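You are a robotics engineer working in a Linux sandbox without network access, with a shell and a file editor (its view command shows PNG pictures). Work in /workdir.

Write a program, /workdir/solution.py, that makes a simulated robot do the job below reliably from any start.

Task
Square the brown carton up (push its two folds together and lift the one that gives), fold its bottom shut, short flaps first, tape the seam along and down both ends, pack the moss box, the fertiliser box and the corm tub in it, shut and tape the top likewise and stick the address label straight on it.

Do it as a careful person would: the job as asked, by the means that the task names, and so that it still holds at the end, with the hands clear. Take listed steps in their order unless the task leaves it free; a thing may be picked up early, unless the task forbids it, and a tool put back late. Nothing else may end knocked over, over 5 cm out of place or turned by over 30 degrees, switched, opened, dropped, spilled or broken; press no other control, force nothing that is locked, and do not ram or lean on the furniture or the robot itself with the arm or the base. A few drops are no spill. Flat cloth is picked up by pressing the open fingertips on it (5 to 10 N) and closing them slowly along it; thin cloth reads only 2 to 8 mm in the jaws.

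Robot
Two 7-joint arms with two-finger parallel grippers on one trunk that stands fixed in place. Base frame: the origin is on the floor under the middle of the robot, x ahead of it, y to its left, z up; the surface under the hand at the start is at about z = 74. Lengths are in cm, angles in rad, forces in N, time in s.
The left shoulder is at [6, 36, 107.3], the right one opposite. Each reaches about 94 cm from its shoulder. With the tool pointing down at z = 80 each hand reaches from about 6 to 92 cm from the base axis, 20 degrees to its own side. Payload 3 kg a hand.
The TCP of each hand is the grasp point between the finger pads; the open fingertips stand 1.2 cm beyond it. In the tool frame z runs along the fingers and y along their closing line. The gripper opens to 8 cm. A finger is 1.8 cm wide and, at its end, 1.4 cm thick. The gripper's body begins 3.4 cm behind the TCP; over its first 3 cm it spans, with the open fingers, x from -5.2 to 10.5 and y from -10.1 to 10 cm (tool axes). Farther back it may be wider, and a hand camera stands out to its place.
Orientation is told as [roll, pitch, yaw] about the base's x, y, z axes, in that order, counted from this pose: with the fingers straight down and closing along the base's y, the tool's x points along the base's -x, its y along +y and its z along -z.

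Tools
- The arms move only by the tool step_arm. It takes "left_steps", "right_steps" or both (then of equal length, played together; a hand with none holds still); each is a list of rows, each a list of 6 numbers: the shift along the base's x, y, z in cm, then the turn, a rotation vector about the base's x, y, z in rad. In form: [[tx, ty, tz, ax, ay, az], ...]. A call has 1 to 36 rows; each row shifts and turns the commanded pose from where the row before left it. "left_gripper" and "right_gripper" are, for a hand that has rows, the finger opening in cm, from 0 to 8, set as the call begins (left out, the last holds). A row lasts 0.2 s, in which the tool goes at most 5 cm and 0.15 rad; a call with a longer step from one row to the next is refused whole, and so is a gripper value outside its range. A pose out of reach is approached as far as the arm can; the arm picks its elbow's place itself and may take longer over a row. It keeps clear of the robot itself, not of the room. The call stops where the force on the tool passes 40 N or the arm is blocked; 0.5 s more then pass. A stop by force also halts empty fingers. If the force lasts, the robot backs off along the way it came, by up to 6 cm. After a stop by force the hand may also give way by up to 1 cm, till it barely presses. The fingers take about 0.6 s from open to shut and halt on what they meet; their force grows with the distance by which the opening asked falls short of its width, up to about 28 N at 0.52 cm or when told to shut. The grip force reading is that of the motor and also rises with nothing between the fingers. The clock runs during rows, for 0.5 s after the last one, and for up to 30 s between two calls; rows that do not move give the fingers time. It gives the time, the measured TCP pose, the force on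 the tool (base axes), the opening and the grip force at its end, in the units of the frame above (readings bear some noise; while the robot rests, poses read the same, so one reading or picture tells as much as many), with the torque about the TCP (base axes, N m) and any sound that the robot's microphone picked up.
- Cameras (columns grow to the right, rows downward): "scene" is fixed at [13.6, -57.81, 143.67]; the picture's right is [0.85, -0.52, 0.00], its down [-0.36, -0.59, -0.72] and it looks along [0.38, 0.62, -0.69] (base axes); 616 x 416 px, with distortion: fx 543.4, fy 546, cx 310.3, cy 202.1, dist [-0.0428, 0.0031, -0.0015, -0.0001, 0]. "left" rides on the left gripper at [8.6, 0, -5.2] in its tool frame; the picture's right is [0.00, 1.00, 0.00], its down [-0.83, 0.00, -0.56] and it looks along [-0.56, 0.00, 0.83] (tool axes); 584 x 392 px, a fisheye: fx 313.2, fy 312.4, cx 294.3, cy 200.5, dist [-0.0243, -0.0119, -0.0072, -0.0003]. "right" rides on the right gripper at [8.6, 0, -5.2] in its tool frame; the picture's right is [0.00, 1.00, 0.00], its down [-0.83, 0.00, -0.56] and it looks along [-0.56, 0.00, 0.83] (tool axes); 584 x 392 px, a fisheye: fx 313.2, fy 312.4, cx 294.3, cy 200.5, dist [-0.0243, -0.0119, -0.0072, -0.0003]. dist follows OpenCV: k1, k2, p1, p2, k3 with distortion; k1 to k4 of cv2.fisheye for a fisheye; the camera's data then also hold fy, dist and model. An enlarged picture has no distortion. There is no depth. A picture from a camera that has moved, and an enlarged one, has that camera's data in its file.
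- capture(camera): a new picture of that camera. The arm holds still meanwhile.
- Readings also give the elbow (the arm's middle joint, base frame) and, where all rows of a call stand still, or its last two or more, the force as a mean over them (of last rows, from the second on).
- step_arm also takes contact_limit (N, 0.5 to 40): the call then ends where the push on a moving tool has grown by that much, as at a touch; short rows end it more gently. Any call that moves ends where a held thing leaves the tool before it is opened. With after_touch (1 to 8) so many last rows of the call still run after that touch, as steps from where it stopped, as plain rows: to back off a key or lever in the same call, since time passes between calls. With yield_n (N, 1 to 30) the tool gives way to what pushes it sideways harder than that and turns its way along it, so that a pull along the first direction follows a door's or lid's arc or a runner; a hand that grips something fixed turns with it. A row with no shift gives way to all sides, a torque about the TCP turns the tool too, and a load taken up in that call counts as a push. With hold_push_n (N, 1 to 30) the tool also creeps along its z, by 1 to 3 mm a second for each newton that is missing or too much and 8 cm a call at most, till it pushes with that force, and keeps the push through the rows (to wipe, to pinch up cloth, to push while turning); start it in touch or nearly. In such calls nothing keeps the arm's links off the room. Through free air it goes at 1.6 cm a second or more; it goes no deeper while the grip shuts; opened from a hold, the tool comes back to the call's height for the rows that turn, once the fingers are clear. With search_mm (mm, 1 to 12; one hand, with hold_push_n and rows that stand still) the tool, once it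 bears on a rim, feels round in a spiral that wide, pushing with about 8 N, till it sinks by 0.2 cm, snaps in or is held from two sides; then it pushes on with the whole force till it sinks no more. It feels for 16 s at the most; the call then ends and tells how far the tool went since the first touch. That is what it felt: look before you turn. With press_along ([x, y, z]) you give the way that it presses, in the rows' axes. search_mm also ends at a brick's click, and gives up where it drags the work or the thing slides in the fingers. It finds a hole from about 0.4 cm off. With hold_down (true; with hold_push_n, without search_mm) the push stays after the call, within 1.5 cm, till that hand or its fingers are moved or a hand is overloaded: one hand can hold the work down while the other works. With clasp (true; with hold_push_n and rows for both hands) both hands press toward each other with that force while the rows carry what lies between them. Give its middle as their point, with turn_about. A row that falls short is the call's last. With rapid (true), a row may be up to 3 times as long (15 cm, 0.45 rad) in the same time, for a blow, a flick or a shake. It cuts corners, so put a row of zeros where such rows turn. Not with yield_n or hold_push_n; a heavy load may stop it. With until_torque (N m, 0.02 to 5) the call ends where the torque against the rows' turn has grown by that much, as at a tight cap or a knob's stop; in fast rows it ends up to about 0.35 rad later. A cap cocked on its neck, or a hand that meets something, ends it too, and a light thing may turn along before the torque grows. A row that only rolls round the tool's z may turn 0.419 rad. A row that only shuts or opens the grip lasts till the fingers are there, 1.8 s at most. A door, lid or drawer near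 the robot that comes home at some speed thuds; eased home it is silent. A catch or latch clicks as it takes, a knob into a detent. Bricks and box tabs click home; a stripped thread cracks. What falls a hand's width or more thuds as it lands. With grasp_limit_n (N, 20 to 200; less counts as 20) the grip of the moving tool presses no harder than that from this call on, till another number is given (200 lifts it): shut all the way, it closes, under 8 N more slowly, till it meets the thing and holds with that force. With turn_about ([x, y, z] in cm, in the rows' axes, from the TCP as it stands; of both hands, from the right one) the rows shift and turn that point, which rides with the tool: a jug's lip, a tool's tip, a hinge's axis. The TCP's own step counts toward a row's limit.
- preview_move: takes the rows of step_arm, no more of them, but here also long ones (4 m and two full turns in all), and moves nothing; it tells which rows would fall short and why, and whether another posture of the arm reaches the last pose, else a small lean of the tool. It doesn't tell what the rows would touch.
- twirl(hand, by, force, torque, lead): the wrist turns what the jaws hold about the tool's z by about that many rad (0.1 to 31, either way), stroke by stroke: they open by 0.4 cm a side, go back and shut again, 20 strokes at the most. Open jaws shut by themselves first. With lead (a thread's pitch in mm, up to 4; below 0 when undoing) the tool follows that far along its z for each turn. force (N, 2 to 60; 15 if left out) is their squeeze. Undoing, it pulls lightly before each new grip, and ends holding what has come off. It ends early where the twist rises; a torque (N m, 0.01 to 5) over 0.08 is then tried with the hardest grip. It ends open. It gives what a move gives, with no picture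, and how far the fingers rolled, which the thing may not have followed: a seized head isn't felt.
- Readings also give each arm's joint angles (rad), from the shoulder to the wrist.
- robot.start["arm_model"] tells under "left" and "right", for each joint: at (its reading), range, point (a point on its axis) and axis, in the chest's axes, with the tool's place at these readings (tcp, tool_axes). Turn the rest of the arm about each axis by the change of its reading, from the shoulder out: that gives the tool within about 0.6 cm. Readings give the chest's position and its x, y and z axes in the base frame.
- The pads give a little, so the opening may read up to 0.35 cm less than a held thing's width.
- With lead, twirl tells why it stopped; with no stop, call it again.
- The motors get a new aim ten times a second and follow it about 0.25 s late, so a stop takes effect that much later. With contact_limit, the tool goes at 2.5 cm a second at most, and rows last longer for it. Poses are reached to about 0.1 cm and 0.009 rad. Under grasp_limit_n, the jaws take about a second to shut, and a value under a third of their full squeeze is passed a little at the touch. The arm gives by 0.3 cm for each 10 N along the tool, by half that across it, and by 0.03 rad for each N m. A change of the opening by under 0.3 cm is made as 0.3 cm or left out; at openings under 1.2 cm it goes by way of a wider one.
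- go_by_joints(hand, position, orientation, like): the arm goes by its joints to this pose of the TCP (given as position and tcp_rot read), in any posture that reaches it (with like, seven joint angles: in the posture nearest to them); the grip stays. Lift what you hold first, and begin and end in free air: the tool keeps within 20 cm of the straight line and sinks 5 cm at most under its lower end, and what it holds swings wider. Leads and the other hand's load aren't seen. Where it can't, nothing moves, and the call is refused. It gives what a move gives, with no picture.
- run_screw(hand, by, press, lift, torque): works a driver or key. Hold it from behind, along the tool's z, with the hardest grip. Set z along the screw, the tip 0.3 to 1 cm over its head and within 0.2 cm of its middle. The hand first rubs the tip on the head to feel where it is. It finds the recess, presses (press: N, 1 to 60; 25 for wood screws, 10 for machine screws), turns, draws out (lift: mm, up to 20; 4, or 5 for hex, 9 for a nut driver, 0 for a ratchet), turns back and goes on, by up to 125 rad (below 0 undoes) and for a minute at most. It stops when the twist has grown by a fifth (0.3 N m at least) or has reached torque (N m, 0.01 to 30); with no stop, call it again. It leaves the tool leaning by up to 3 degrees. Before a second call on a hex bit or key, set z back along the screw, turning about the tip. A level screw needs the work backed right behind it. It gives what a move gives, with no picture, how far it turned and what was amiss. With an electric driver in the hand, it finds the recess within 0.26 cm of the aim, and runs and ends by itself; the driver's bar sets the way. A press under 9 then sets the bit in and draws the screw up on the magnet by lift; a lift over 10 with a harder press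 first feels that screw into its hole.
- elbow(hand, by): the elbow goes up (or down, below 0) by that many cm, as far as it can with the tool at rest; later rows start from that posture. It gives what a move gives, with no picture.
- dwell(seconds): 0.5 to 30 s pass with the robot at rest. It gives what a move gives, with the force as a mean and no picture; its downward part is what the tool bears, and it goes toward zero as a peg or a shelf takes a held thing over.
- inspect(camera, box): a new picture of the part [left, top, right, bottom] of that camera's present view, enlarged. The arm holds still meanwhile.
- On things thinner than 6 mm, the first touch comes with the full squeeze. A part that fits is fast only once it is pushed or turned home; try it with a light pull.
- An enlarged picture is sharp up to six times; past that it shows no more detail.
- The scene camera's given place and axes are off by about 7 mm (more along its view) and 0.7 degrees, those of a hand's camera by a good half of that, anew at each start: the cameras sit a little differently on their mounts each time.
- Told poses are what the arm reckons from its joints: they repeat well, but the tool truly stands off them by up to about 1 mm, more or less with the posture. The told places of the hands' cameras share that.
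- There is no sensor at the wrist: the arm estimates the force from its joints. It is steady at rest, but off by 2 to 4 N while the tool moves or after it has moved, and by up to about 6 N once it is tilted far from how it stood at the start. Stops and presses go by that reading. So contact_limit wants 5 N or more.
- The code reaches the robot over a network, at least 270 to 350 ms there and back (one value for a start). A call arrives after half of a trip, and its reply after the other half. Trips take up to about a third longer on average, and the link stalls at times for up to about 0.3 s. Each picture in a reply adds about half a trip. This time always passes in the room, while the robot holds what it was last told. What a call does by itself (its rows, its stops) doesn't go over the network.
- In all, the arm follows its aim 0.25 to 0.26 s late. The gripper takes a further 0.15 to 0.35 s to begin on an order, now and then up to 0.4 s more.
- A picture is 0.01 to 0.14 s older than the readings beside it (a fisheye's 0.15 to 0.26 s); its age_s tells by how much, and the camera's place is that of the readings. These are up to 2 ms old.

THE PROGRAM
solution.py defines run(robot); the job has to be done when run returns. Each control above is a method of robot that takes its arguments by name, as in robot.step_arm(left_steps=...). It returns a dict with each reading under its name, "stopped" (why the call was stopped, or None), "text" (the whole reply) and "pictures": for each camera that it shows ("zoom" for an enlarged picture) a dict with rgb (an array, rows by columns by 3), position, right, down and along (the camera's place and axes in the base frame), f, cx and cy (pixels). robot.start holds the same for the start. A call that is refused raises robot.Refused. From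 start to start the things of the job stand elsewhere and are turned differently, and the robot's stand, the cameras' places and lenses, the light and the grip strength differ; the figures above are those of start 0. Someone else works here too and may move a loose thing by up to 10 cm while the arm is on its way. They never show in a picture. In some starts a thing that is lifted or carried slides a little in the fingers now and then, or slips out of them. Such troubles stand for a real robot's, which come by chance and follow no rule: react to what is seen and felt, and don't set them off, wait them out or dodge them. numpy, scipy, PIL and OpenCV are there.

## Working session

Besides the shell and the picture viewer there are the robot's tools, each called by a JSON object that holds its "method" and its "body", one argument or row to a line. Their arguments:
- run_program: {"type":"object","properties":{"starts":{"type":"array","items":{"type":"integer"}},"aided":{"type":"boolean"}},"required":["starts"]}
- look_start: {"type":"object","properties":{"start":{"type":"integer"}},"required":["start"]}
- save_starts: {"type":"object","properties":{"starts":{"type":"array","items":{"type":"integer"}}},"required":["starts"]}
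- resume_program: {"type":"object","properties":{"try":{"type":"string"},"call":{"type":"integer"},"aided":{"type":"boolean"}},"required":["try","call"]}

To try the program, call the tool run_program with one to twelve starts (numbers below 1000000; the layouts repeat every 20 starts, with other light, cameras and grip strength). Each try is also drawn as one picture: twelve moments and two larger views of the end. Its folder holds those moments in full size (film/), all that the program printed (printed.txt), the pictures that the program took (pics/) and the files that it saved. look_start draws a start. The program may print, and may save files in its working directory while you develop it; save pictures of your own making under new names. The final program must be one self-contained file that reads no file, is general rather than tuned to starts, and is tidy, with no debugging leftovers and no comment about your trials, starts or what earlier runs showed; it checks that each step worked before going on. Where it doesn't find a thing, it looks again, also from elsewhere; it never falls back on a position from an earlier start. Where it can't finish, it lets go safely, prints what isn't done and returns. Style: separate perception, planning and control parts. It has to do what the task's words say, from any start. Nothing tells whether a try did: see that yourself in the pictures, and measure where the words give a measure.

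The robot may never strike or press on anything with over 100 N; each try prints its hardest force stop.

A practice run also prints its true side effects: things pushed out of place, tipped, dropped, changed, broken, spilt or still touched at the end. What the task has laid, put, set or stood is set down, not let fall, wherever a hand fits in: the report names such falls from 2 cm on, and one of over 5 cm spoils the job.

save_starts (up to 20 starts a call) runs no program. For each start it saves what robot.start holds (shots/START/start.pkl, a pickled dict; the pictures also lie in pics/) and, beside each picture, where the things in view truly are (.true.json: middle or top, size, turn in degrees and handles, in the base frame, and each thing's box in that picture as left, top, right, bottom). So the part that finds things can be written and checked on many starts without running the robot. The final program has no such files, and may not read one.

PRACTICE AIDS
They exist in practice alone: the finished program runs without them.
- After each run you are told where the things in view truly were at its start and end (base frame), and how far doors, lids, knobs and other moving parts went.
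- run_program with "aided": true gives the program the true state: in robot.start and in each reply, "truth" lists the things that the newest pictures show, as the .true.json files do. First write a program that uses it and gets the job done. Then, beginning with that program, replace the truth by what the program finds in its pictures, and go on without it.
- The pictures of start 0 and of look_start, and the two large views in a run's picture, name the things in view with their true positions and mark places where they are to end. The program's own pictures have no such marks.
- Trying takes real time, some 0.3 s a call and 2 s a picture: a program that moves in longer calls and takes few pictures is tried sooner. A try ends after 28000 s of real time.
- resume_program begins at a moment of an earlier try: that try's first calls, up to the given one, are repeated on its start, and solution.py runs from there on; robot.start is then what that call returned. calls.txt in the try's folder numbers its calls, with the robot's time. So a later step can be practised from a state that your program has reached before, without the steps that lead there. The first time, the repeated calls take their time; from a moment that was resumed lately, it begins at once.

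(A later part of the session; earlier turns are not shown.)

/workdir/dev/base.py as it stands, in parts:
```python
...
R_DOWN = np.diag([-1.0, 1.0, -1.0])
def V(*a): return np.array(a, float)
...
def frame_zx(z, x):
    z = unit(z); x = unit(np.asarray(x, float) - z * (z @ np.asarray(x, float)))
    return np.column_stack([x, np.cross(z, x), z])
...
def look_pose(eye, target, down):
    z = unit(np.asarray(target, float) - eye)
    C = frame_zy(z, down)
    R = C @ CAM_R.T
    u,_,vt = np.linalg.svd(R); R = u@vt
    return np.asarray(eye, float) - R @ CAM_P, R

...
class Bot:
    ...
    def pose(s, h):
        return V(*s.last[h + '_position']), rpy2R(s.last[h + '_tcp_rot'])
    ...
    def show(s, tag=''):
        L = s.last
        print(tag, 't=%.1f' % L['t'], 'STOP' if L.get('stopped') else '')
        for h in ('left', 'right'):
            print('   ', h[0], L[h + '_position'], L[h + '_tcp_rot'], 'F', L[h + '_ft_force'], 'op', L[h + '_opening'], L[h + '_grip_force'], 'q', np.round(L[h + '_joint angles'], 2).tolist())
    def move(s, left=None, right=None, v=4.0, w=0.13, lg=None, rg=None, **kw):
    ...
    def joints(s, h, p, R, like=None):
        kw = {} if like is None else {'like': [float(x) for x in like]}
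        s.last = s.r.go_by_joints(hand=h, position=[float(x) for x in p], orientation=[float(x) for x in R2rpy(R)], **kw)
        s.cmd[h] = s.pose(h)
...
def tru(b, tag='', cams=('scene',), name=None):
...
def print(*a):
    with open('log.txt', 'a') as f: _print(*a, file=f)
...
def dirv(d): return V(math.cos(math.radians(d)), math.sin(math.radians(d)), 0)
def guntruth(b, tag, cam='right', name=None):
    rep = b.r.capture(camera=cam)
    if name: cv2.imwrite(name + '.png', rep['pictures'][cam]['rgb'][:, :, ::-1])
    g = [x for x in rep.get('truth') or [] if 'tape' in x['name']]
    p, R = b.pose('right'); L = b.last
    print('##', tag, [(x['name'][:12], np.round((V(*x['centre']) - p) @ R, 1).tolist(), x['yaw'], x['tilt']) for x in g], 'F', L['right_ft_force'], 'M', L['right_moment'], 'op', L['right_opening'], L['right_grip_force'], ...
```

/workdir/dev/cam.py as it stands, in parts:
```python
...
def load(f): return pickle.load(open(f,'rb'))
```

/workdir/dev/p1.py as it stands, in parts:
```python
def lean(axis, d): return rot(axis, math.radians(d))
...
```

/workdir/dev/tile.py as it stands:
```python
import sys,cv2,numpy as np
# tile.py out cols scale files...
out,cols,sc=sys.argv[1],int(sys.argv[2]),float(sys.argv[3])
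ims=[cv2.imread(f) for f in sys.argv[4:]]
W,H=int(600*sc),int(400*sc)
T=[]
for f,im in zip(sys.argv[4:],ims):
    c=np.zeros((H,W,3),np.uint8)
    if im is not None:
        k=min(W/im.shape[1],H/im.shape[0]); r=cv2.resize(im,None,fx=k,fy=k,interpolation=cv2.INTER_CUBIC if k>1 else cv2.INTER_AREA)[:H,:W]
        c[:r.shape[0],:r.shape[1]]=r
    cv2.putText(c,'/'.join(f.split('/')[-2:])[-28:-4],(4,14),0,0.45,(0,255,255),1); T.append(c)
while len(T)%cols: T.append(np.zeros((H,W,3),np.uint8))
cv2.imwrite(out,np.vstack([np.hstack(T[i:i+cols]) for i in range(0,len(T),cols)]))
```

```bash
cd /workdir; ls start0 start0/pics runs/021_start16 runs/020_start16 runs/020_start16/film; cat runs/021_start16/log.txt; python3 - <<'E'
import json
d=json.load(open('shots/16/pics/000_scene.true.json')) if 0 else None
import glob
for f in glob.glob('shots/16/**/*.true.json',recursive=True):
    print(f)
    for x in json.load(open(f)) if isinstance(json.load(open(f)),list) else [json.load(open(f))]: print(x)
E
```

```text
runs/020_start16:
calls.txt
film
film.png
l92_left.png
l92_right.png
l92_scene.png
log.txt
lrel_left.png
lrel_right.png
pics
printed.txt
solution.py

runs/020_start16/film:
00_94s.png
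01_100s.png
02_108s.png
03_117s.png
04_123s.png
05_131s.png
06_131s.png
07_138s.png
08_147s.png
09_159s.png
10_161s.png
11_166s.png

runs/021_start16:
calls.txt
film
film.png
g2.png
log.txt
pics
printed.txt
solution.py

start0:
pics

start0/pics:
000_left.json
000_left.png
000_right.json
000_right.png
000_scene.json
000_scene.png
## gun C[45.1, -19.6, 85.1] y-84.0 t90 BBF=50.8 BW=91 FBF=47.8 LBF=87 LW=89 RBF=87.3 RTF=-0 RW=89  FL [-0.4, -2.3, -0.7] FR [2.0, 0.0, 0.0]
## lift [('green tape g', [-4.7, 1.7, 1.8], 2.0, 21)] F [0.6, -0.7, -5.3] M [-0.03, 0.29, -0.11] op 2.21 23.4 []
## lift [('green tape g', [-4.7, 1.7, 1.8], 2.0, 21)] F [0.6, -0.7, -5.3] M [-0.03, 0.29, -0.11] op 2.21 23.4 []
shots/16/pics/000_scene.true.json
{'time_s': 0.0, 'things': [{'name': 'brown carton', 'centre': [46.3, -8.7, 74.2], 'size': [20.0, 9.1, 0.4], 'yaw': -107.0, 'tilt': 0, 'foot_top_z': [74.0, 74.3]}, {'name': 'moss box', 'centre': [50.7, 20.8, 76.0], 'size': [4.5, 9.5, 4.0], 'yaw': -178.0, 'tilt': 0, 'foot_top_z': [74.0, 78.0], 'box': [221, 126, 266, 172]}, {'name': 'brown carton inside', 'top': [42.5, -7.5, 80.8], 'size': [18.8, 11.8], 'yaw': -107.0}, {'name': 'fertiliser box', 'centre': [50.4, 8.2, 75.5], 'size': [7.0, 4.0, 3.0], 'yaw': 41.0, 'tilt': 0, 'foot_top_z': [74.0, 77.0], 'box': [261, 165, 292, 203]}, {'name': 'corm tub', 'centre': [40.1, 19.6, 76.6], 'size': [5.1, 5.1, 5.2], 'yaw': 119.0, 'tilt': 0, 'foot_top_z': [74.0, 79.1], 'box': [184, 150, 213, 187]}, {'name': 'address label', 'centre': [63.3, 18.0, 81.5], 'size': [5.6, 8.6, 0.0], 'yaw': -85.0, 'tilt': 0, 'foot_top_z': [81.4, 81.6], 'box': [277, 97, 327, 125]}, {'name': 'brown carton back top flap', 'centre': [50.1, -23.4, 75.0], 'handles': [[52.5, -24.1, 75.0]], 'moves': 'turns', 'axis': [0.29, 0.96, 0.0], 'pivot': [46.9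, -22.4, 75.0], 'now': 0.0, 'shut_open': [90.0, 0.0], 'box': [346, 245, 440, 352]}, {'name': 'brown carton right top flap', 'centre': [48.7, -26.6, 74.4], 'handles': [[51.1, -27.4, 74.4]], 'moves': 'turns', 'axis': [-0.29, -0.96, 0.03], 'pivot': [45.5, -25.7, 74.4], 'now': -0.0, 'shut_open': [90.0, 0.0], 'box': [399, 340, 437, 354]}, {'name': 'brown carton back wall', 'centre': [42.6, -21.1, 75.0], 'moves': 'turns', 'axis': [-0.96, 0.29, 0.0], 'pivot': [39.7, -30.7, 74.8], 'now': 178.0, 'shut_open': [90.0, 0.0], 'box': [293, 254, 400, 375]}, {'name': 'label feeder', 'centre': [67.2, 18.3, 77.7], 'size': [12.0, 11.8, 7.5], 'yaw': -85.0, 'tilt': 0, 'foot_top_z': [74.0, 81.5], 'box': [279, 83, 357, 155]}, {'name': 'brown carton front top flap', 'centre': [53.9, -11.0, 74.2], 'handles': [[56.2, -11.7, 74.2]], 'moves': 'turns', 'axis': [-0.29, -0.96, 0.0], 'pivot': [50.7, -10.0, 74.2], 'now': 0.0, 'shut_open': [90.0, 0.0], 'box': [346, 200, 380, 255]}, {'name': 'brown carton right wall', 'centre': [41.5, -24.5, 74.4], 'moves': 'turns', 'axis': [-0.96, 0.29, 0.0], 'pivot': [43.4, -18.3, 74.3], 'now': 2.0, 'shut_open': [90.0, 0.0], 'box': [341, 356, 397, 376]}, {'name': 'brown carton left top flap', 'centre': [54.5, -7.5, 74.8], 'handles': [[56.9, -8.2, 74.8]], 'moves': 'turns', 'axis': [0.29, 0.96, -0.03], 'pivot': [51.3, -6.5, 74.8], 'now': 0.0, 'shut_open': [90.0, 0.0], 'box': [317, 199, 379, 254]}, {'name': 'green tape gun', 'centre': [51.8, -42.9, 76.9], 'size': [30.7, 12.5, 5.8], 'yaw': 2.0, 'tilt': 0, 'foot_top_z': [74.0, 79.8], 'handles': [[42.5, -44.9, 76.9]], 'box': [453, 309, 606, 420]}, {'name': 'brown carton left wall', 'centre': [47.3, -5.3, 74.8], 'moves': 'turns', 'axis': [-0.96, 0.29, 0.0], 'pivot': [45.4, -11.5, 74.8], 'now': 2.0, 'shut_open': [90.0, 0.0], 'box':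 [272, 205, 343, 267]}, {'name': 'brown carton back bottom flap', 'centre': [35.0, -18.8, 75.0], 'handles': [[31.7, -21.2, 75.0]], 'moves': 'turns', 'axis': [-0.29, -0.96, 0.0], 'pivot': [38.2, -19.8, 75.0], 'now': 0.0, 'shut_open': [90.0, 0.0], 'box': [255, 270, 338, 388]}]}
shots/16/pics/000_right.true.json
{'time_s': 0.0, 'things': [{'name': 'brown carton', 'centre': [46.3, -8.7, 74.2], 'size': [20.0, 9.1, 0.4], 'yaw': -107.0, 'tilt': 0, 'foot_top_z': [74.0, 74.3]}, {'name': 'moss box', 'centre': [50.7, 20.8, 76.0], 'size': [4.5, 9.5, 4.0], 'yaw': -178.0, 'tilt': 0, 'foot_top_z': [74.0, 78.0], 'box': [540, 88, 598, 141]}, {'name': 'brown carton inside', 'top': [42.5, -7.5, 80.8], 'size': [18.8, 11.8], 'yaw': -107.0}, {'name': 'fertiliser box', 'centre': [50.4, 8.2, 75.5], 'size': [7.0, 4.0, 3.0], 'yaw': 41.0, 'tilt': 0, 'foot_top_z': [74.0, 77.0], 'box': [495, 61, 545, 132]}, {'name': 'corm tub', 'centre': [40.1, 19.6, 76.6], 'size': [5.1, 5.1, 5.2], 'yaw': 119.0, 'tilt': 0, 'foot_top_z': [74.0, 79.1], 'box': [550, 18, 604, 86]}, {'name': 'address label', 'centre': [63.3, 18.0, 81.5], 'size': [5.6, 8.6, 0.0], 'yaw': -85.0, 'tilt': 0, 'foot_top_z': [81.4, 81.6], 'box': [541, 173, 577, 226]}, {'name': 'brown carton back top flap', 'centre': [50.1, -23.4, 75.0], 'handles': [[52.5, -24.1, 75.0]], 'moves': 'turns', 'axis': [0.29, 0.96, 0.0], 'pivot': [46.9, -22.4, 75.0], 'now': 0.0, 'shut_open': [90.0, 0.0], 'box': [193, 18, 383, 121]}, {'name': 'brown carton right top flap', 'centre': [48.7, -26.6, 74.4], 'handles': [[51.1, -27.4, 74.4]], 'moves': 'turns', 'axis': [-0.29, -0.96, 0.03], 'pivot': [45.5, -25.7, 74.4], 'now': -0.0, 'shut_open': [90.0, 0.0]}, {'name': 'brown carton back wall', 'centre': [42.6, -21.1, 75.0], 'moves': 'turns', 'axis': [-0.96, 0.29, 0.0], 'pivot':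 [39.7, -30.7, 74.8], 'now': 178.0, 'shut_open': [90.0, 0.0], 'box': [201, -54, 423, 75]}, {'name': 'label feeder', 'centre': [67.2, 18.3, 77.7], 'size': [12.0, 11.8, 7.5], 'yaw': -85.0, 'tilt': 0, 'foot_top_z': [74.0, 81.5], 'box': [495, 167, 579, 256]}, {'name': 'brown carton front top flap', 'centre': [53.9, -11.0, 74.2], 'handles': [[56.2, -11.7, 74.2]], 'moves': 'turns', 'axis': [-0.29, -0.96, 0.0], 'pivot': [50.7, -10.0, 74.2], 'now': 0.0, 'shut_open': [90.0, 0.0], 'box': [357, 67, 445, 150]}, {'name': 'brown carton right wall', 'centre': [41.5, -24.5, 74.4], 'moves': 'turns', 'axis': [-0.96, 0.29, 0.0], 'pivot': [43.4, -18.3, 74.3], 'now': 2.0, 'shut_open': [90.0, 0.0]}, {'name': 'brown carton left top flap', 'centre': [54.5, -7.5, 74.8], 'handles': [[56.9, -8.2, 74.8]], 'moves': 'turns', 'axis': [0.29, 0.96, -0.03], 'pivot': [51.3, -6.5, 74.8], 'now': 0.0, 'shut_open': [90.0, 0.0], 'box': [362, 65, 471, 151]}, {'name': 'green tape gun', 'centre': [51.8, -42.9, 76.9], 'size': [30.7, 12.5, 5.8], 'yaw': 2.0, 'tilt': 0, 'foot_top_z': [74.0, 79.8], 'handles': [[42.5, -44.9, 76.9]], 'box': [43, -50, 208, 216]}, {'name': 'brown carton left wall', 'centre': [47.3, -5.3, 74.8], 'moves': 'turns', 'axis': [-0.96, 0.29, 0.0], 'pivot': [45.4, -11.5, 74.8], 'now': 2.0, 'shut_open': [90.0, 0.0], 'box': [375, -3, 504, 113]}, {'name': 'brown carton back bottom flap', 'centre': [35.0, -18.8, 75.0], 'handles': [[31.7, -21.2, 75.0]], 'moves': 'turns', 'axis': [-0.29, -0.96, 0.0], 'pivot': [38.2, -19.8, 75.0], 'now': 0.0, 'shut_open': [90.0, 0.0], 'box': [227, -99, 440, 4]}]}
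shots/16/pics/000_left.true.json
{'time_s': 0.0, 'things': [{'name': 'brown carton', 'centre': [46.3, -8.7, 74.2], 'size': [20.0, 9.1, 0.4], 'yaw': -107.0, 'tilt': 0, 'foot_top_z': [74.0, 74.3], 'box': [-16, 9, 80, 132]}, {'name': 'moss box', 'centre': [50.7, 20.8, 76.0], 'size': [4.5, 9.5, 4.0], 'yaw': -178.0, 'tilt': 0, 'foot_top_z': [74.0, 78.0], 'box': [119, 38, 226, 100]}, {'name': 'brown carton inside', 'top': [42.5, -7.5, 80.8], 'size': [18.8, 11.8], 'yaw': -107.0}, {'name': 'fertiliser box', 'centre': [50.4, 8.2, 75.5], 'size': [7.0, 4.0, 3.0], 'yaw': 41.0, 'tilt': 0, 'foot_top_z': [74.0, 77.0], 'box': [50, 38, 126, 120]}, {'name': 'corm tub', 'centre': [40.1, 19.6, 76.6], 'size': [5.1, 5.1, 5.2], 'yaw': 119.0, 'tilt': 0, 'foot_top_z': [74.0, 79.1], 'box': [113, -58, 196, 10]}, {'name': 'address label', 'centre': [63.3, 18.0, 81.5], 'size': [5.6, 8.6, 0.0], 'yaw': -85.0, 'tilt': 0, 'foot_top_z': [81.4, 81.6], 'box': [119, 155, 187, 227]}, {'name': 'brown carton back top flap', 'centre': [50.1, -23.4, 75.0], 'handles': [[52.5, -24.1, 75.0]], 'moves': 'turns', 'axis': [0.29, 0.96, 0.0], 'pivot': [46.9, -22.4, 75.0], 'now': 0.0, 'shut_open': [90.0, 0.0], 'box': [-35, 74, 17, 153]}, {'name': 'brown carton right top flap', 'centre': [48.7, -26.6, 74.4], 'handles': [[51.1, -27.4, 74.4]], 'moves': 'turns', 'axis': [-0.29, -0.96, 0.03], 'pivot': [45.5, -25.7, 74.4], 'now': -0.0, 'shut_open': [90.0, 0.0]}, {'name': 'brown carton back wall', 'centre': [42.6, -21.1, 75.0], 'moves': 'turns', 'axis': [-0.96, 0.29, 0.0], 'pivot': [39.7, -30.7, 74.8], 'now': 178.0, 'shut_open': [90.0, 0.0], 'box': [-30, 25, 27, 122]}, {'name': 'label feeder', 'centre': [67.2, 18.3, 77.7], 'size': [12.0, 11.8, 7.5], 'yaw': -85.0, 'tilt': 0, 'foot_top_z': [74.0, 81.5], 'box': [111, 150, 232, 263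]}, {'name': 'brown carton front top flap', 'centre': [53.9, -11.0, 74.2], 'handles': [[56.2, -11.7, 74.2]], 'moves': 'turns', 'axis': [-0.29, -0.96, 0.0], 'pivot': [50.7, -10.0, 74.2], 'now': 0.0, 'shut_open': [90.0, 0.0], 'box': [-6, 81, 64, 160]}, {'name': 'brown carton right wall', 'centre': [41.5, -24.5, 74.4], 'moves': 'turns', 'axis': [-0.96, 0.29, 0.0], 'pivot': [43.4, -18.3, 74.3], 'now': 2.0, 'shut_open': [90.0, 0.0]}, {'name': 'brown carton left top flap', 'centre': [54.5, -7.5, 74.8], 'handles': [[56.9, -8.2, 74.8]], 'moves': 'turns', 'axis': [0.29, 0.96, -0.03], 'pivot': [51.3, -6.5, 74.8], 'now': 0.0, 'shut_open': [90.0, 0.0], 'box': [-6, 79, 63, 159]}, {'name': 'green tape gun', 'centre': [51.8, -42.9, 76.9], 'size': [30.7, 12.5, 5.8], 'yaw': 2.0, 'tilt': 0, 'foot_top_z': [74.0, 79.8], 'handles': [[42.5, -44.9, 76.9]], 'box': [-37, 146, -29, 200]}, {'name': 'brown carton left wall', 'centre': [47.3, -5.3, 74.8], 'moves': 'turns', 'axis': [-0.96, 0.29, 0.0], 'pivot': [45.4, -11.5, 74.8], 'now': 2.0, 'shut_open': [90.0, 0.0], 'box': [-15, 14, 77, 130]}, {'name': 'brown carton back bottom flap', 'centre': [35.0, -18.8, 75.0], 'handles': [[31.7, -21.2, 75.0]], 'moves': 'turns', 'axis': [-0.29, -0.96, 0.0], 'pivot': [38.2, -19.8, 75.0], 'now': 0.0, 'shut_open': [90.0, 0.0], 'box': [-16, -5, 28, 66]}]}
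```

View /workdir/start0/pics/000_scene.png

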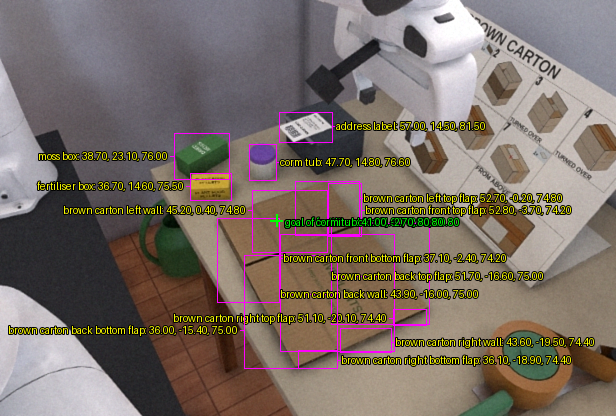

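```bash
cd /workdir; ls pics runs/00[2-7]* | head -120
```

```text
pics:

runs/002_start5:
calls.txt
film
film.png
gun1.pkl
gun1.png
gun2.pkl
gun2.png
gun2z.pkl
gun2z.png
gun3.pkl
gun3.png
gun3z.pkl
gun3z.png
lab1.pkl
lab1.png
lab1z.pkl
lab1z.png
leaf.pkl
leaf.png
leafz1.pkl
leafz1.png
leafz2.pkl
leafz2.png
leafz3.pkl
leafz3.png
pics
printed.txt
sc.pkl
sc.png
solution.py

runs/003_start18:
calls.txt
film
film.png
h1.pkl
h1.png
h1z.pkl
h1z.png
h2.pkl
h2.png
h2z.pkl
h2z.png
pics
printed.txt
solution.py

runs/004_start0:
a_scene.png
b12_scene.png
b20_scene.png
b30_scene.png
b45_scene.png
b6_scene.png
c_scene.png
calls.txt
film
film.png
l0.pkl
l0.png
pics
printed.txt
r0.pkl
r0.png
r1.pkl
r1.png
r2.pkl
r2.png
solution.py

runs/005_start16:
a_scene.png
b12_scene.png
b20_scene.png
b30_scene.png
b45_scene.png
b6_scene.png
c_scene.png
calls.txt
film
film.png
l0.pkl
l0.png
log.txt
pics
printed.txt
r0.pkl
r0.png
r1.pkl
r1.png
r2.pkl
r2.png
solution.py

runs/006_start16:
a12_scene.png
a16_scene.png
a20_scene.png
a30_scene.png
a45_scene.png
a4_scene.png
a6_scene.png
a9_scene.png
c_scene.png
calls.txt
film
film.png
log.txt
p1_scene.png
p2_scene.png
p3_scene.png
p4_scene.png
p5_scene.png
p6_scene.png
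p7_scene.png
p8_scene.png
pics
```

View /workdir/runs/021_start16/film.png

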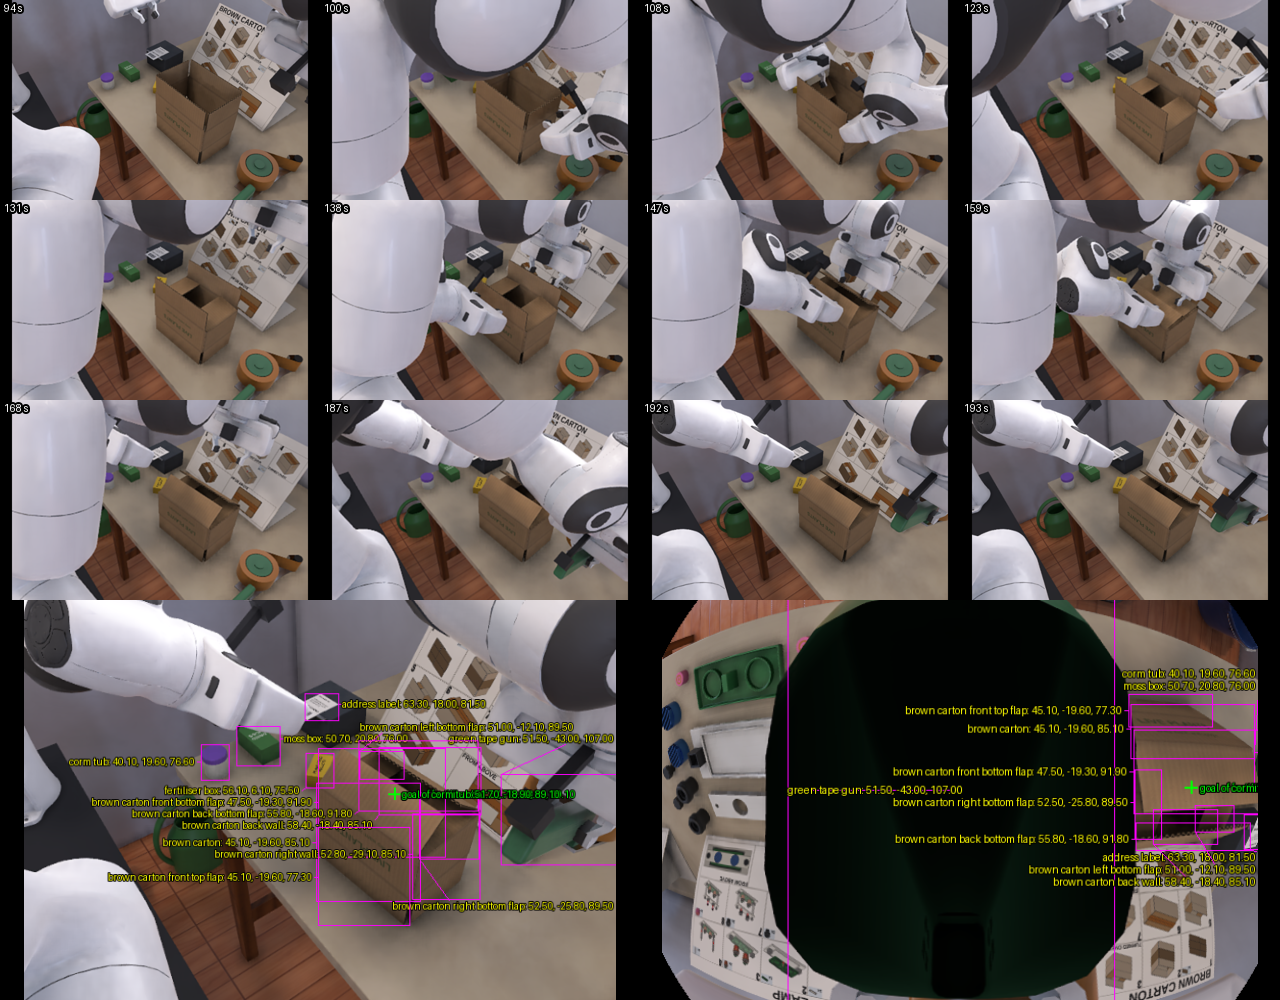

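```bash
cd /workdir/runs/002_start5; python3 /workdir/dev/tile.py /tmp/a.png 3 1.0 gun1.png gun2.png gun3.png gun2z.png gun3z.png lab1z.png; python3 /workdir/dev/tile.py /tmp/b.png 3 1.0 leafz1.png leafz2.png leafz3.png
```

```text
(no output)
```

View /tmp/a.png

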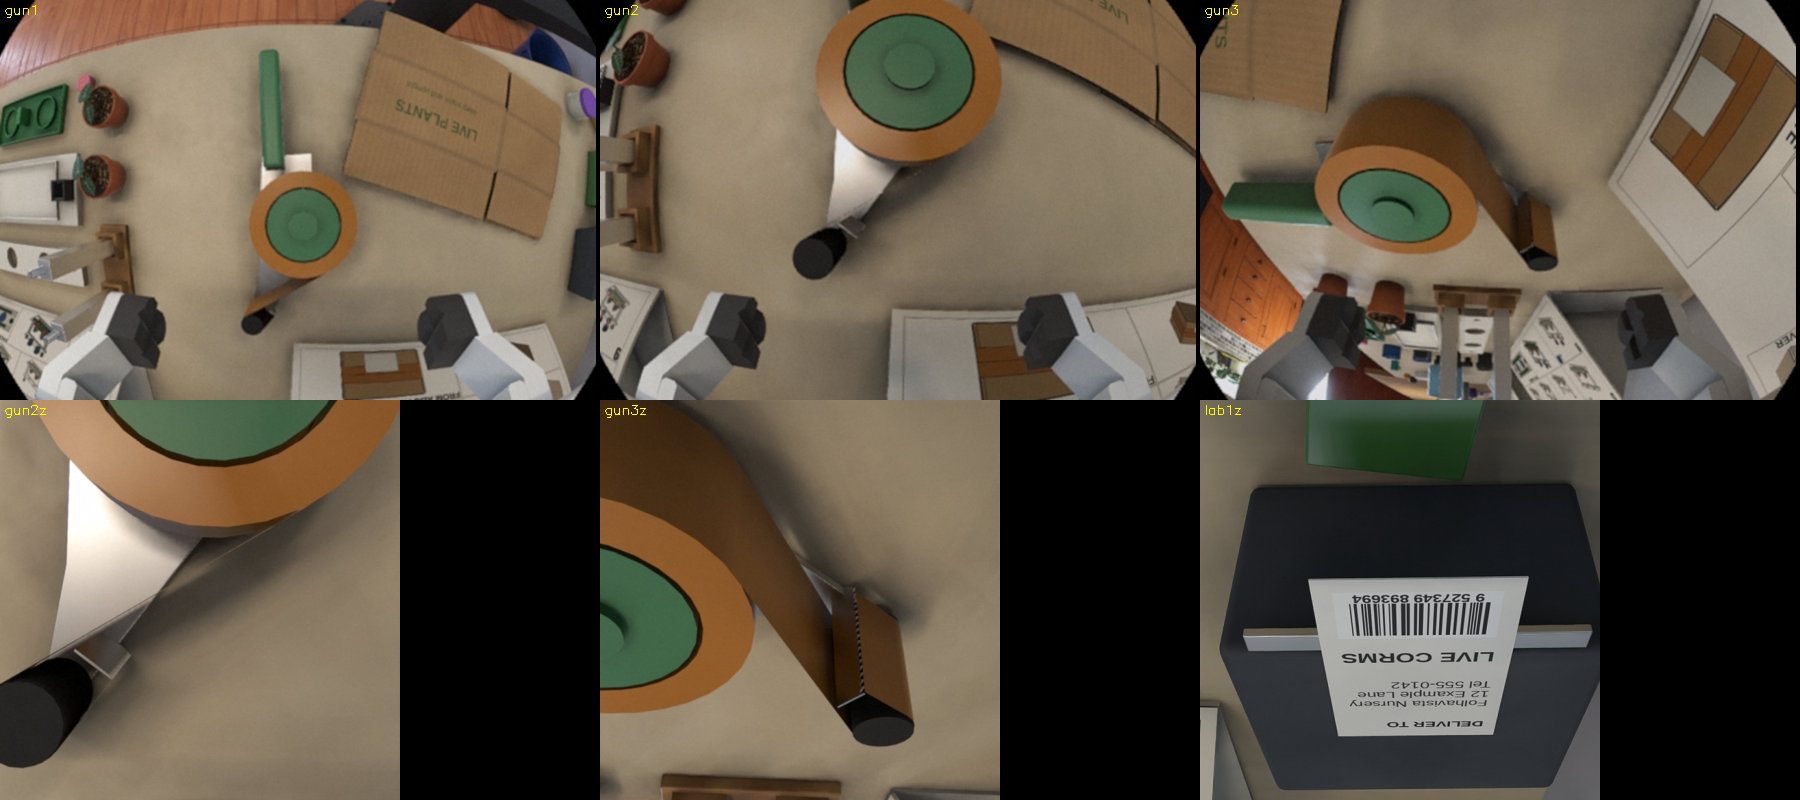

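View /tmp/b.png

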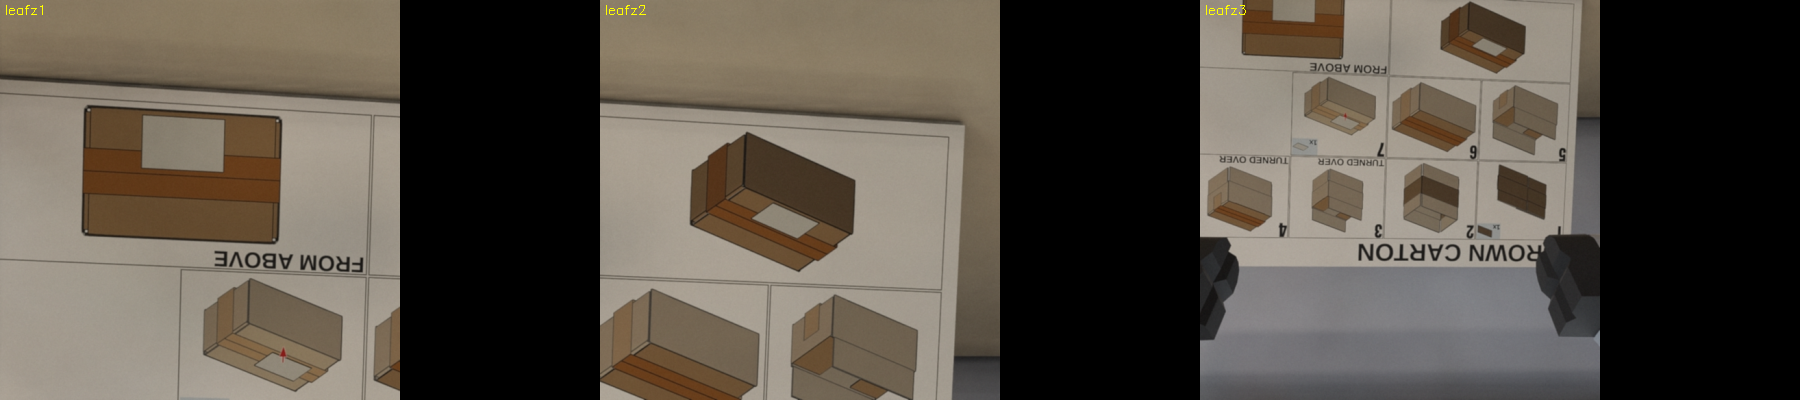

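```bash
cd /workdir; cat > dev/r2.py <<'E'
def run(robot):
    try: main(Bot(robot), robot)
    except Abort: pass
def gunpose(b,tag,name=None):
    guntruth(b,tag,name=name)
def main(b, robot):
    p,R=b.cmd['left']; b.move(left=(p+V(-2,16,8),R))
    b.joints('right',V(50,-42,104),R_DOWN,like=[0,0,0,2.2,0,1,0])
    G = tru(b,'gun',cams=('right',))['green tape gun']
    g = V(*G['centre']); u = dirv(G['yaw']); v = np.cross(Z,u)
    gu=-13.0
    P = g + gu*u - 1.8*v; R = frame_zx(-Z, -u)
    b.move(right=(P+8*Z,R), rg=6)
    b.move(right=(P+1*Z,R), v=2); b.move(right=(P,R), v=0.4)
    b.move(right=(P,R), rg=0); b.last=b.r.dwell(seconds=1)
    N = g+15*u-1.8*v-2.9*Z
    def arc(a): return (N+lean(v,a)@(P-N),R)
    for a in (20,40,60,75):
        b.move(right=[arc(k) for k in np.linspace(a-(15 if a==75 else 20),a,4)[1:]], v=1.5); guntruth(b,'a%d'%a,name='a%d'%a)
    p,R=b.cmd['right']
    b.move(right=(p+V(-10,0,12),R), v=2); guntruth(b,'up',name='up'); b.show()
    p,R=b.cmd['right']
    for a in (20,40,55,0,-20,-40,0):
        b.move(right=(p,lean(u,a)@R),w=0.08); guntruth(b,'lean%d'%a,name='l%d'%a)
E
./mk dev/base.py dev/p1.py dev/r2.py
```

```text
(no output)
```

{"method": "resume_program", "body": {
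  "try": "020_start16",
  "call": 78,
  "aided": true
}}

```text
start 16: the program ran to its end; ended at 218 s after 32 calls; force stops 0; side effects: cp gun is still touched; picture: runs/022_start16/film.png
truly, at the start (base frame, cm): brown carton middle [46.3, -8.7, 74.2], turned -107.0 degrees; moss box middle [50.7, 20.8, 76.0], turned -178.0 degrees; brown carton inside top [42.5, -7.5, 80.8], turned -107.0 degrees; fertiliser box middle [50.4, 8.2, 75.5], turned 41.0 degrees; corm tub middle [40.1, 19.6, 76.6], turned 119.0 degrees; address label middle [63.3, 18.0, 81.5], turned -85.0 degrees; brown carton back top flap middle [50.1, -23.4, 75.0], turned to 0.0 degrees (shut 90.0, open 0.0); brown carton right top flap middle [48.7, -26.6, 74.4], turned to -0.0 degrees (shut 90.0, open 0.0); brown carton back wall middle [42.6, -21.1, 75.0], turned to 178.0 degrees (shut 90.0, open 0.0); label feeder middle [67.2, 18.3, 77.7], turned -85.0 degrees; brown carton front top flap middle [53.9, -11.0, 74.2], turned to 0.0 degrees (shut 90.0, open 0.0); brown carton right wall middle [41.5, -24.5, 74.4], turned to 2.0 degrees (shut 90.0, open 0.0); brown carton left top flap middle [54.5, -7.5, 74.8], turned to 0.0 degrees (shut 90.0, open 0.0); green tape gun middle [51.8, -42.9, 76.9], turned 2.0 degrees; brown carton left wall middle [47.3, -5.3, 74.8], turned to 2.0 degrees (shut 90.0, open 0.0); brown carton back bottom flap middle [35.0, -18.8, 75.0], turned to 0.0 degrees (shut 90.0, open 0.0)
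truly, at the end (base frame, cm): brown carton middle [45.1, -19.6, 85.1], turned -84.0 degrees; moss box middle [50.7, 20.8, 76.0], turned -178.0 degrees; fertiliser box middle [56.1, 6.1, 75.5], turned 39.0 degrees; corm tub middle [40.1, 19.6, 76.6], turned 119.0 degrees; address label middle [63.3, 18.0, 81.5], turned -85.0 degrees; green tape gun middle [56.1, -42.5, 101.1], turned 2.0 degrees; brown carton left bottom flap middle [51.0, -12.1, 89.5], turned to 87.0 degrees (shut 90.0, open 0.0); brown carton front bottom flap middle [47.5, -19.3, 91.9], turned to 47.8 degrees (shut 90.0, open 0.0); brown carton left wall middle [50.7, -8.8, 85.1], turned to 89.0 degrees (shut 90.0, open 0.0); brown carton back bottom flap middle [55.8, -18.6, 91.8], turned to 50.8 degrees (shut 90.0, open 0.0); brown carton right bottom flap middle [52.5, -25.8, 89.5], turned to 87.3 degrees (shut 90.0, open 0.0); brown carton right wall middle [52.8, -29.1, 85.1], turned to 89.0 degrees (shut 90.0, open 0.0); brown carton left top flap middle [50.7, -8.8, 77.7], turned to 0.0 degrees (shut 90.0, open 0.0); brown carton back wall middle [58.4, -18.4, 85.1], turned to 91.0 degrees (shut 90.0, open 0.0); square post middle [61.7, -60.7, 83.2], turned -90.0 degrees; brown carton front top flap middle [45.1, -19.6, 77.3], turned to -0.1 degrees (shut 90.0, open 0.0)
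truly, parts that move: brown carton back top flap turns from 90 (shut) to 0 (open) degrees: 0 at the start, 0 to 1.8 on the way, 1.8 at the end; brown carton right top flap turns from 90 (shut) to 0 (open) degrees: -0 at the start, -0 to -0 on the way, -0 at the end; brown carton back wall turns from 90 (shut) to 0 (open) degrees: 178 at the start, 91 to 178 on the way, 91 at the end; brown carton front top flap turns from 90 (shut) to 0 (open) degrees: 0 at the start, -0.1 to 0 on the way, -0.1 at the end; brown carton right wall turns from 90 (shut) to 0 (open) degrees: 2 at the start, 2 to 89 on the way, 89 at the end; brown carton left top flap turns from 90 (shut) to 0 (open) degrees: 0 at the start, 0 to 0 on the way, 0 at the end; brown carton left wall turns from 90 (shut) to 0 (open) degrees: 2 at the start, 2 to 89 on the way, 89 at the end; brown carton back bottom flap turns from 90 (shut) to 0 (open) degrees: 0 at the start, 0 to 50.8 on the way, 50.8 at the end
```

```bash
cd /workdir; ./lg 3 0.8 a40 a75 up l55 l-40 l0
```

```text
## gun C[45.1, -19.6, 85.1] y-84.0 t90 BBF=50.8 BW=91 FBF=47.8 LBF=87 LW=89 RBF=87.3 RW=89  FL [-0.3, -2.0, -1.4] FR [1.2, 1.0, 0.1]
## a20 [('green tape g', [-12.2, 1.7, 4.6], 2.0, 20)] F [0.3, -1.2, -3.9] M [-0.01, 0.39, -0.01] op 2.21 23.0 []
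## a40 [('green tape g', [-9.8, 1.7, 8.6], 2.0, 40)] F [-0.6, -0.2, -2.5] M [-0.11, 0.16, -0.23] op 2.21 23.1 []
## a60 [('green tape g', [-6.2, 1.7, 11.5], 2.0, 61)] F [0.2, -0.2, -3.5] M [-0.21, 0.18, -0.05] op 2.21 22.9 []
## a75 [('green tape g', [-5.7, 1.6, 11.7], 2.0, 63)] F [-1.0, -0.2, -3.9] M [-0.18, 0.18, -0.16] op 2.21 22.4 []
## up [('green tape g', [-5.3, 1.7, 11.9], 2.0, 65)] F [0.3, 0.1, -3.4] M [-0.24, 0.26, -0.03] op 2.21 22.9 []
 t=197.5 
    l [37.96, -2.83, 109.4] [0.005, 0.959, -3.042] F [0.3, -2.0, 0.6] op 7.03 0.2 q [0.64, -0.28, 0.43, 2.46, -1.11, 0.85, -1.22]
    r [52.39, -44.3, 113.75] [0.004, -0.003, 0.032] F [0.3, 0.1, -3.4] op 2.21 22.9 q [-0.1, -0.28, -0.07, 2.2, -0.02, 1.22, -0.2]
## lean20 [('green tape g', [-5.2, 1.7, 12.0], 39.0, 67)] F [0.9, -1.5, -3.6] M [-0.2, 0.43, 0.04] op 2.21 22.9 []
## lean40 [('green tape g', [-5.2, 1.6, 12.0], 57.0, 71)] F [2.3, 1.1, -3.0] M [-0.87, 0.63, 0.02] op 2.21 22.7 []
## lean55 [('green tape g', [-5.2, 1.5, 12.1], 63.0, 76)] F [2.7, -1.5, -4.6] M [-0.55, 0.5, 0.07] op 2.21 23.3 []
## lean0 [('green tape g', [-4.7, 1.6, 12.2], 3.0, 68)] F [1.6, -0.3, -3.4] M [-0.09, 0.29, -0.08] op 2.21 23.3 []
## lean-20 [('green tape g', [-4.7, 1.6, 12.3], -38.0, 70)] F [0.6, -1.5, -4.8] M [0.22, 0.14, -0.01] op 2.21 22.9 []
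## lean-40 [('green tape g', [-4.7, 1.7, 12.3], -56.0, 74)] F [0.7, -2.6, -3.9] M [0.66, 0.18, -0.14] op 2.21 23.1 []
## lean0 [('green tape g', [-3.7, 1.7, 12.7], 2.0, 73)] F [1.8, 0.2, -3.8] M [-0.14, 0.28, -0.02] op 2.19 23.0 []
```

View /tmp/a.png

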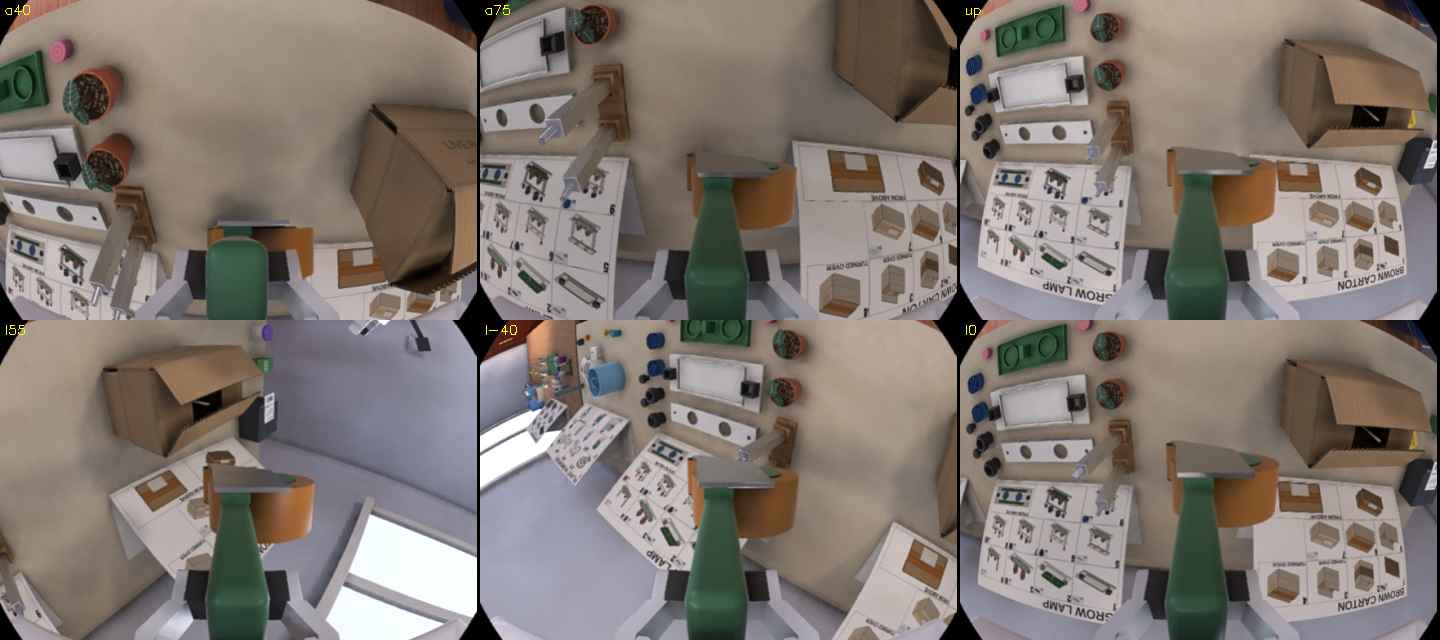

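```bash
cd /workdir
cat > dev/g.py <<'E'
def inhand(b, name=None):
    rep = b.r.capture(camera='right')
    if name: cv2.imwrite(name + '.png', rep['pictures']['right']['rgb'][:, :, ::-1])
    G = [x for x in rep['truth'] if 'tape gun' in x['name']][0]
    p,R = b.pose('right'); c=(V(*G['centre'])-p)@R
    be=math.atan2(c[2],-c[0]); u=V(-math.cos(be),0,math.sin(be)); v=V(0,1,0)
    b.G=np.column_stack([u,v,np.cross(u,v)]); b.roller=c+14.15*u-5.05*v
    print('   beta %.1f len %.2f vy %.2f'%(math.degrees(be),math.hypot(c[0],c[2]),c[1]), [ (x['name'],x) for x in rep['truth'] if 'tape' in x['name'] and 'gun' not in x['name']])
def gpose(b, roller, d, al):
    l=math.radians(al); u=-(math.cos(l)*Z+math.sin(l)*d); v=-(math.cos(l)*d-math.sin(l)*Z)
    R=np.column_stack([u,v,np.cross(u,v)])@b.G.T
    return roller-R@b.roller, R
def say(b,tag):
    L=b.last; print('  ',tag,'FR',L['right_ft_force'],'M',L['right_moment'],'op',L['right_opening'],'FL',L['left_ft_force'],[l for l in L['text'].split('\n') if 'sound' in l.lower() or 'hear' in l.lower()])
E
cat > dev/r2.py <<'E'
def run(robot):
    try: main(Bot(robot), robot)
    except Abort: pass
def main(b, robot):
    m=V(51.75,-19,85.1); e=dirv(-84); top=m+4.9*Z
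    inhand(b)
    b.joints('left',*look_pose(V(36,2,108),top+V(0,0,2),-Z))
    P=lambda s,z,al=7: gpose(b,top+s*e+(1.2+z)*Z,e,al)
    p,R=b.cmd['right']; b.move(right=(p+12*Z,R))
    b.move(right=P(-8,8),v=3); inhand(b); b.move(right=P(-8,6),v=3)
    for z in (3,1,0.3,0,-0.2,-0.4):
        b.move(right=P(-8,z),v=0.4); say(b,'z%g'%z); tru(b,'',cams=('left',),name='z%g'%z)
    inhand(b)
    for s in (-4,0,4,8):
        b.move(right=P(s,-0.4),v=0.6); say(b,'s%g'%s); tru(b,'',cams=('left',),name='s%g'%s)
    inhand(b); print(b.last['text'])
    b.move(right=P(8,5),v=0.6); say(b,'up'); tru(b,'',cams=('left',),name='up')
E
./mk dev/base.py dev/p1.py dev/g.py dev/r2.py; tail -2 runs/022_start16/calls.txt
```

```text
109 217.4 s step_arm
110 217.8 s capture
```

{"method": "resume_program", "body": {
  "try": "022_start16",
  "call": 110,
  "aided": true
}}

```text
start 16: the program ran to its end; ended at 258 s after 30 calls; force stops 0; side effects: cp gun is still touched; picture: runs/023_start16/film.png
truly, at the start (base frame, cm): brown carton middle [46.3, -8.7, 74.2], turned -107.0 degrees; moss box middle [50.7, 20.8, 76.0], turned -178.0 degrees; brown carton inside top [42.5, -7.5, 80.8], turned -107.0 degrees; fertiliser box middle [50.4, 8.2, 75.5], turned 41.0 degrees; corm tub middle [40.1, 19.6, 76.6], turned 119.0 degrees; address label middle [63.3, 18.0, 81.5], turned -85.0 degrees; brown carton back top flap middle [50.1, -23.4, 75.0], turned to 0.0 degrees (shut 90.0, open 0.0); brown carton right top flap middle [48.7, -26.6, 74.4], turned to -0.0 degrees (shut 90.0, open 0.0); brown carton back wall middle [42.6, -21.1, 75.0], turned to 178.0 degrees (shut 90.0, open 0.0); label feeder middle [67.2, 18.3, 77.7], turned -85.0 degrees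; brown carton front top flap middle [53.9, -11.0, 74.2], turned to 0.0 degrees (shut 90.0, open 0.0); brown carton right wall middle [41.5, -24.5, 74.4], turned to 2.0 degrees (shut 90.0, open 0.0); brown carton left top flap middle [54.5, -7.5, 74.8], turned to 0.0 degrees (shut 90.0, open 0.0); green tape gun middle [51.8, -42.9, 76.9], turned 2.0 degrees; brown carton left wall middle [47.3, -5.3, 74.8], turned to 2.0 degrees (shut 90.0, open 0.0); brown carton back bottom flap middle [35.0, -18.8, 75.0], turned to 0.0 degrees (shut 90.0, open 0.0)
truly, at the end (base frame, cm): brown carton middle [44.6, -19.6, 85.1], turned -83.0 degrees; moss box middle [50.7, 20.8, 76.0], turned -178.0 degrees; fertiliser box middle [56.1, 6.1, 75.5], turned 39.0 degrees; corm tub middle [40.1, 19.6, 76.6], turned 119.0 degrees; address label middle [63.3, 18.0, 81.5], turned -85.0 degrees; green tape gun middle [52.2, -23.9, 110.8], turned 86.0 degrees; brown carton left bottom flap middle [50.4, -12.1, 89.5], turned to 87.1 degrees (shut 90.0, open 0.0); brown carton left wall middle [50.1, -8.8, 85.1], turned to 89.1 degrees (shut 90.0, open 0.0); brown carton front bottom flap middle [47.1, -19.3, 91.9], turned to 49.2 degrees (shut 90.0, open 0.0); brown carton back bottom flap middle [55.3, -18.6, 91.7], turned to 53.0 degrees (shut 90.0, open 0.0); brown carton left top flap middle [50.1, -8.8, 77.7], turned to 0.0 degrees (shut 90.0, open 0.0); brown carton back wall middle [57.9, -18.2, 85.1], turned to 90.9 degrees (shut 90.0, open 0.0); brown carton right bottom flap middle [52.1, -25.8, 89.5], turned to 87.4 degrees (shut 90.0, open 0.0); brown carton front top flap middle [44.7, -19.6, 77.3], turned to 2.0 degrees (shut 90.0, open 0.0); brown carton right wall middle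 [52.5, -29.1, 85.1], turned to 89.1 degrees (shut 90.0, open 0.0); brown carton right top flap middle [52.5, -29.1, 77.7], turned to -0.0 degrees (shut 90.0, open 0.0)
truly, parts that move: brown carton back top flap turns from 90 (shut) to 0 (open) degrees: 0 at the start, 0 to 1.8 on the way, 0.8 at the end; brown carton right top flap turns from 90 (shut) to 0 (open) degrees: -0 at the start, -0 to -0 on the way, -0 at the end; brown carton back wall turns from 90 (shut) to 0 (open) degrees: 178 at the start, 90.9 to 178 on the way, 90.9 at the end; brown carton front top flap turns from 90 (shut) to 0 (open) degrees: 0 at the start, -0.1 to 2 on the way, 2 at the end; brown carton right wall turns from 90 (shut) to 0 (open) degrees: 2 at the start, 2 to 89.1 on the way, 89.1 at the end; brown carton left top flap turns from 90 (shut) to 0 (open) degrees: 0 at the start, 0 to 0 on the way, 0 at the end; brown carton left wall turns from 90 (shut) to 0 (open) degrees: 2 at the start, 2 to 89.1 on the way, 89.1 at the end; brown carton back bottom flap turns from 90 (shut) to 0 (open) degrees: 0 at the start, 0 to 90.4 on the way, 53 at the end
```

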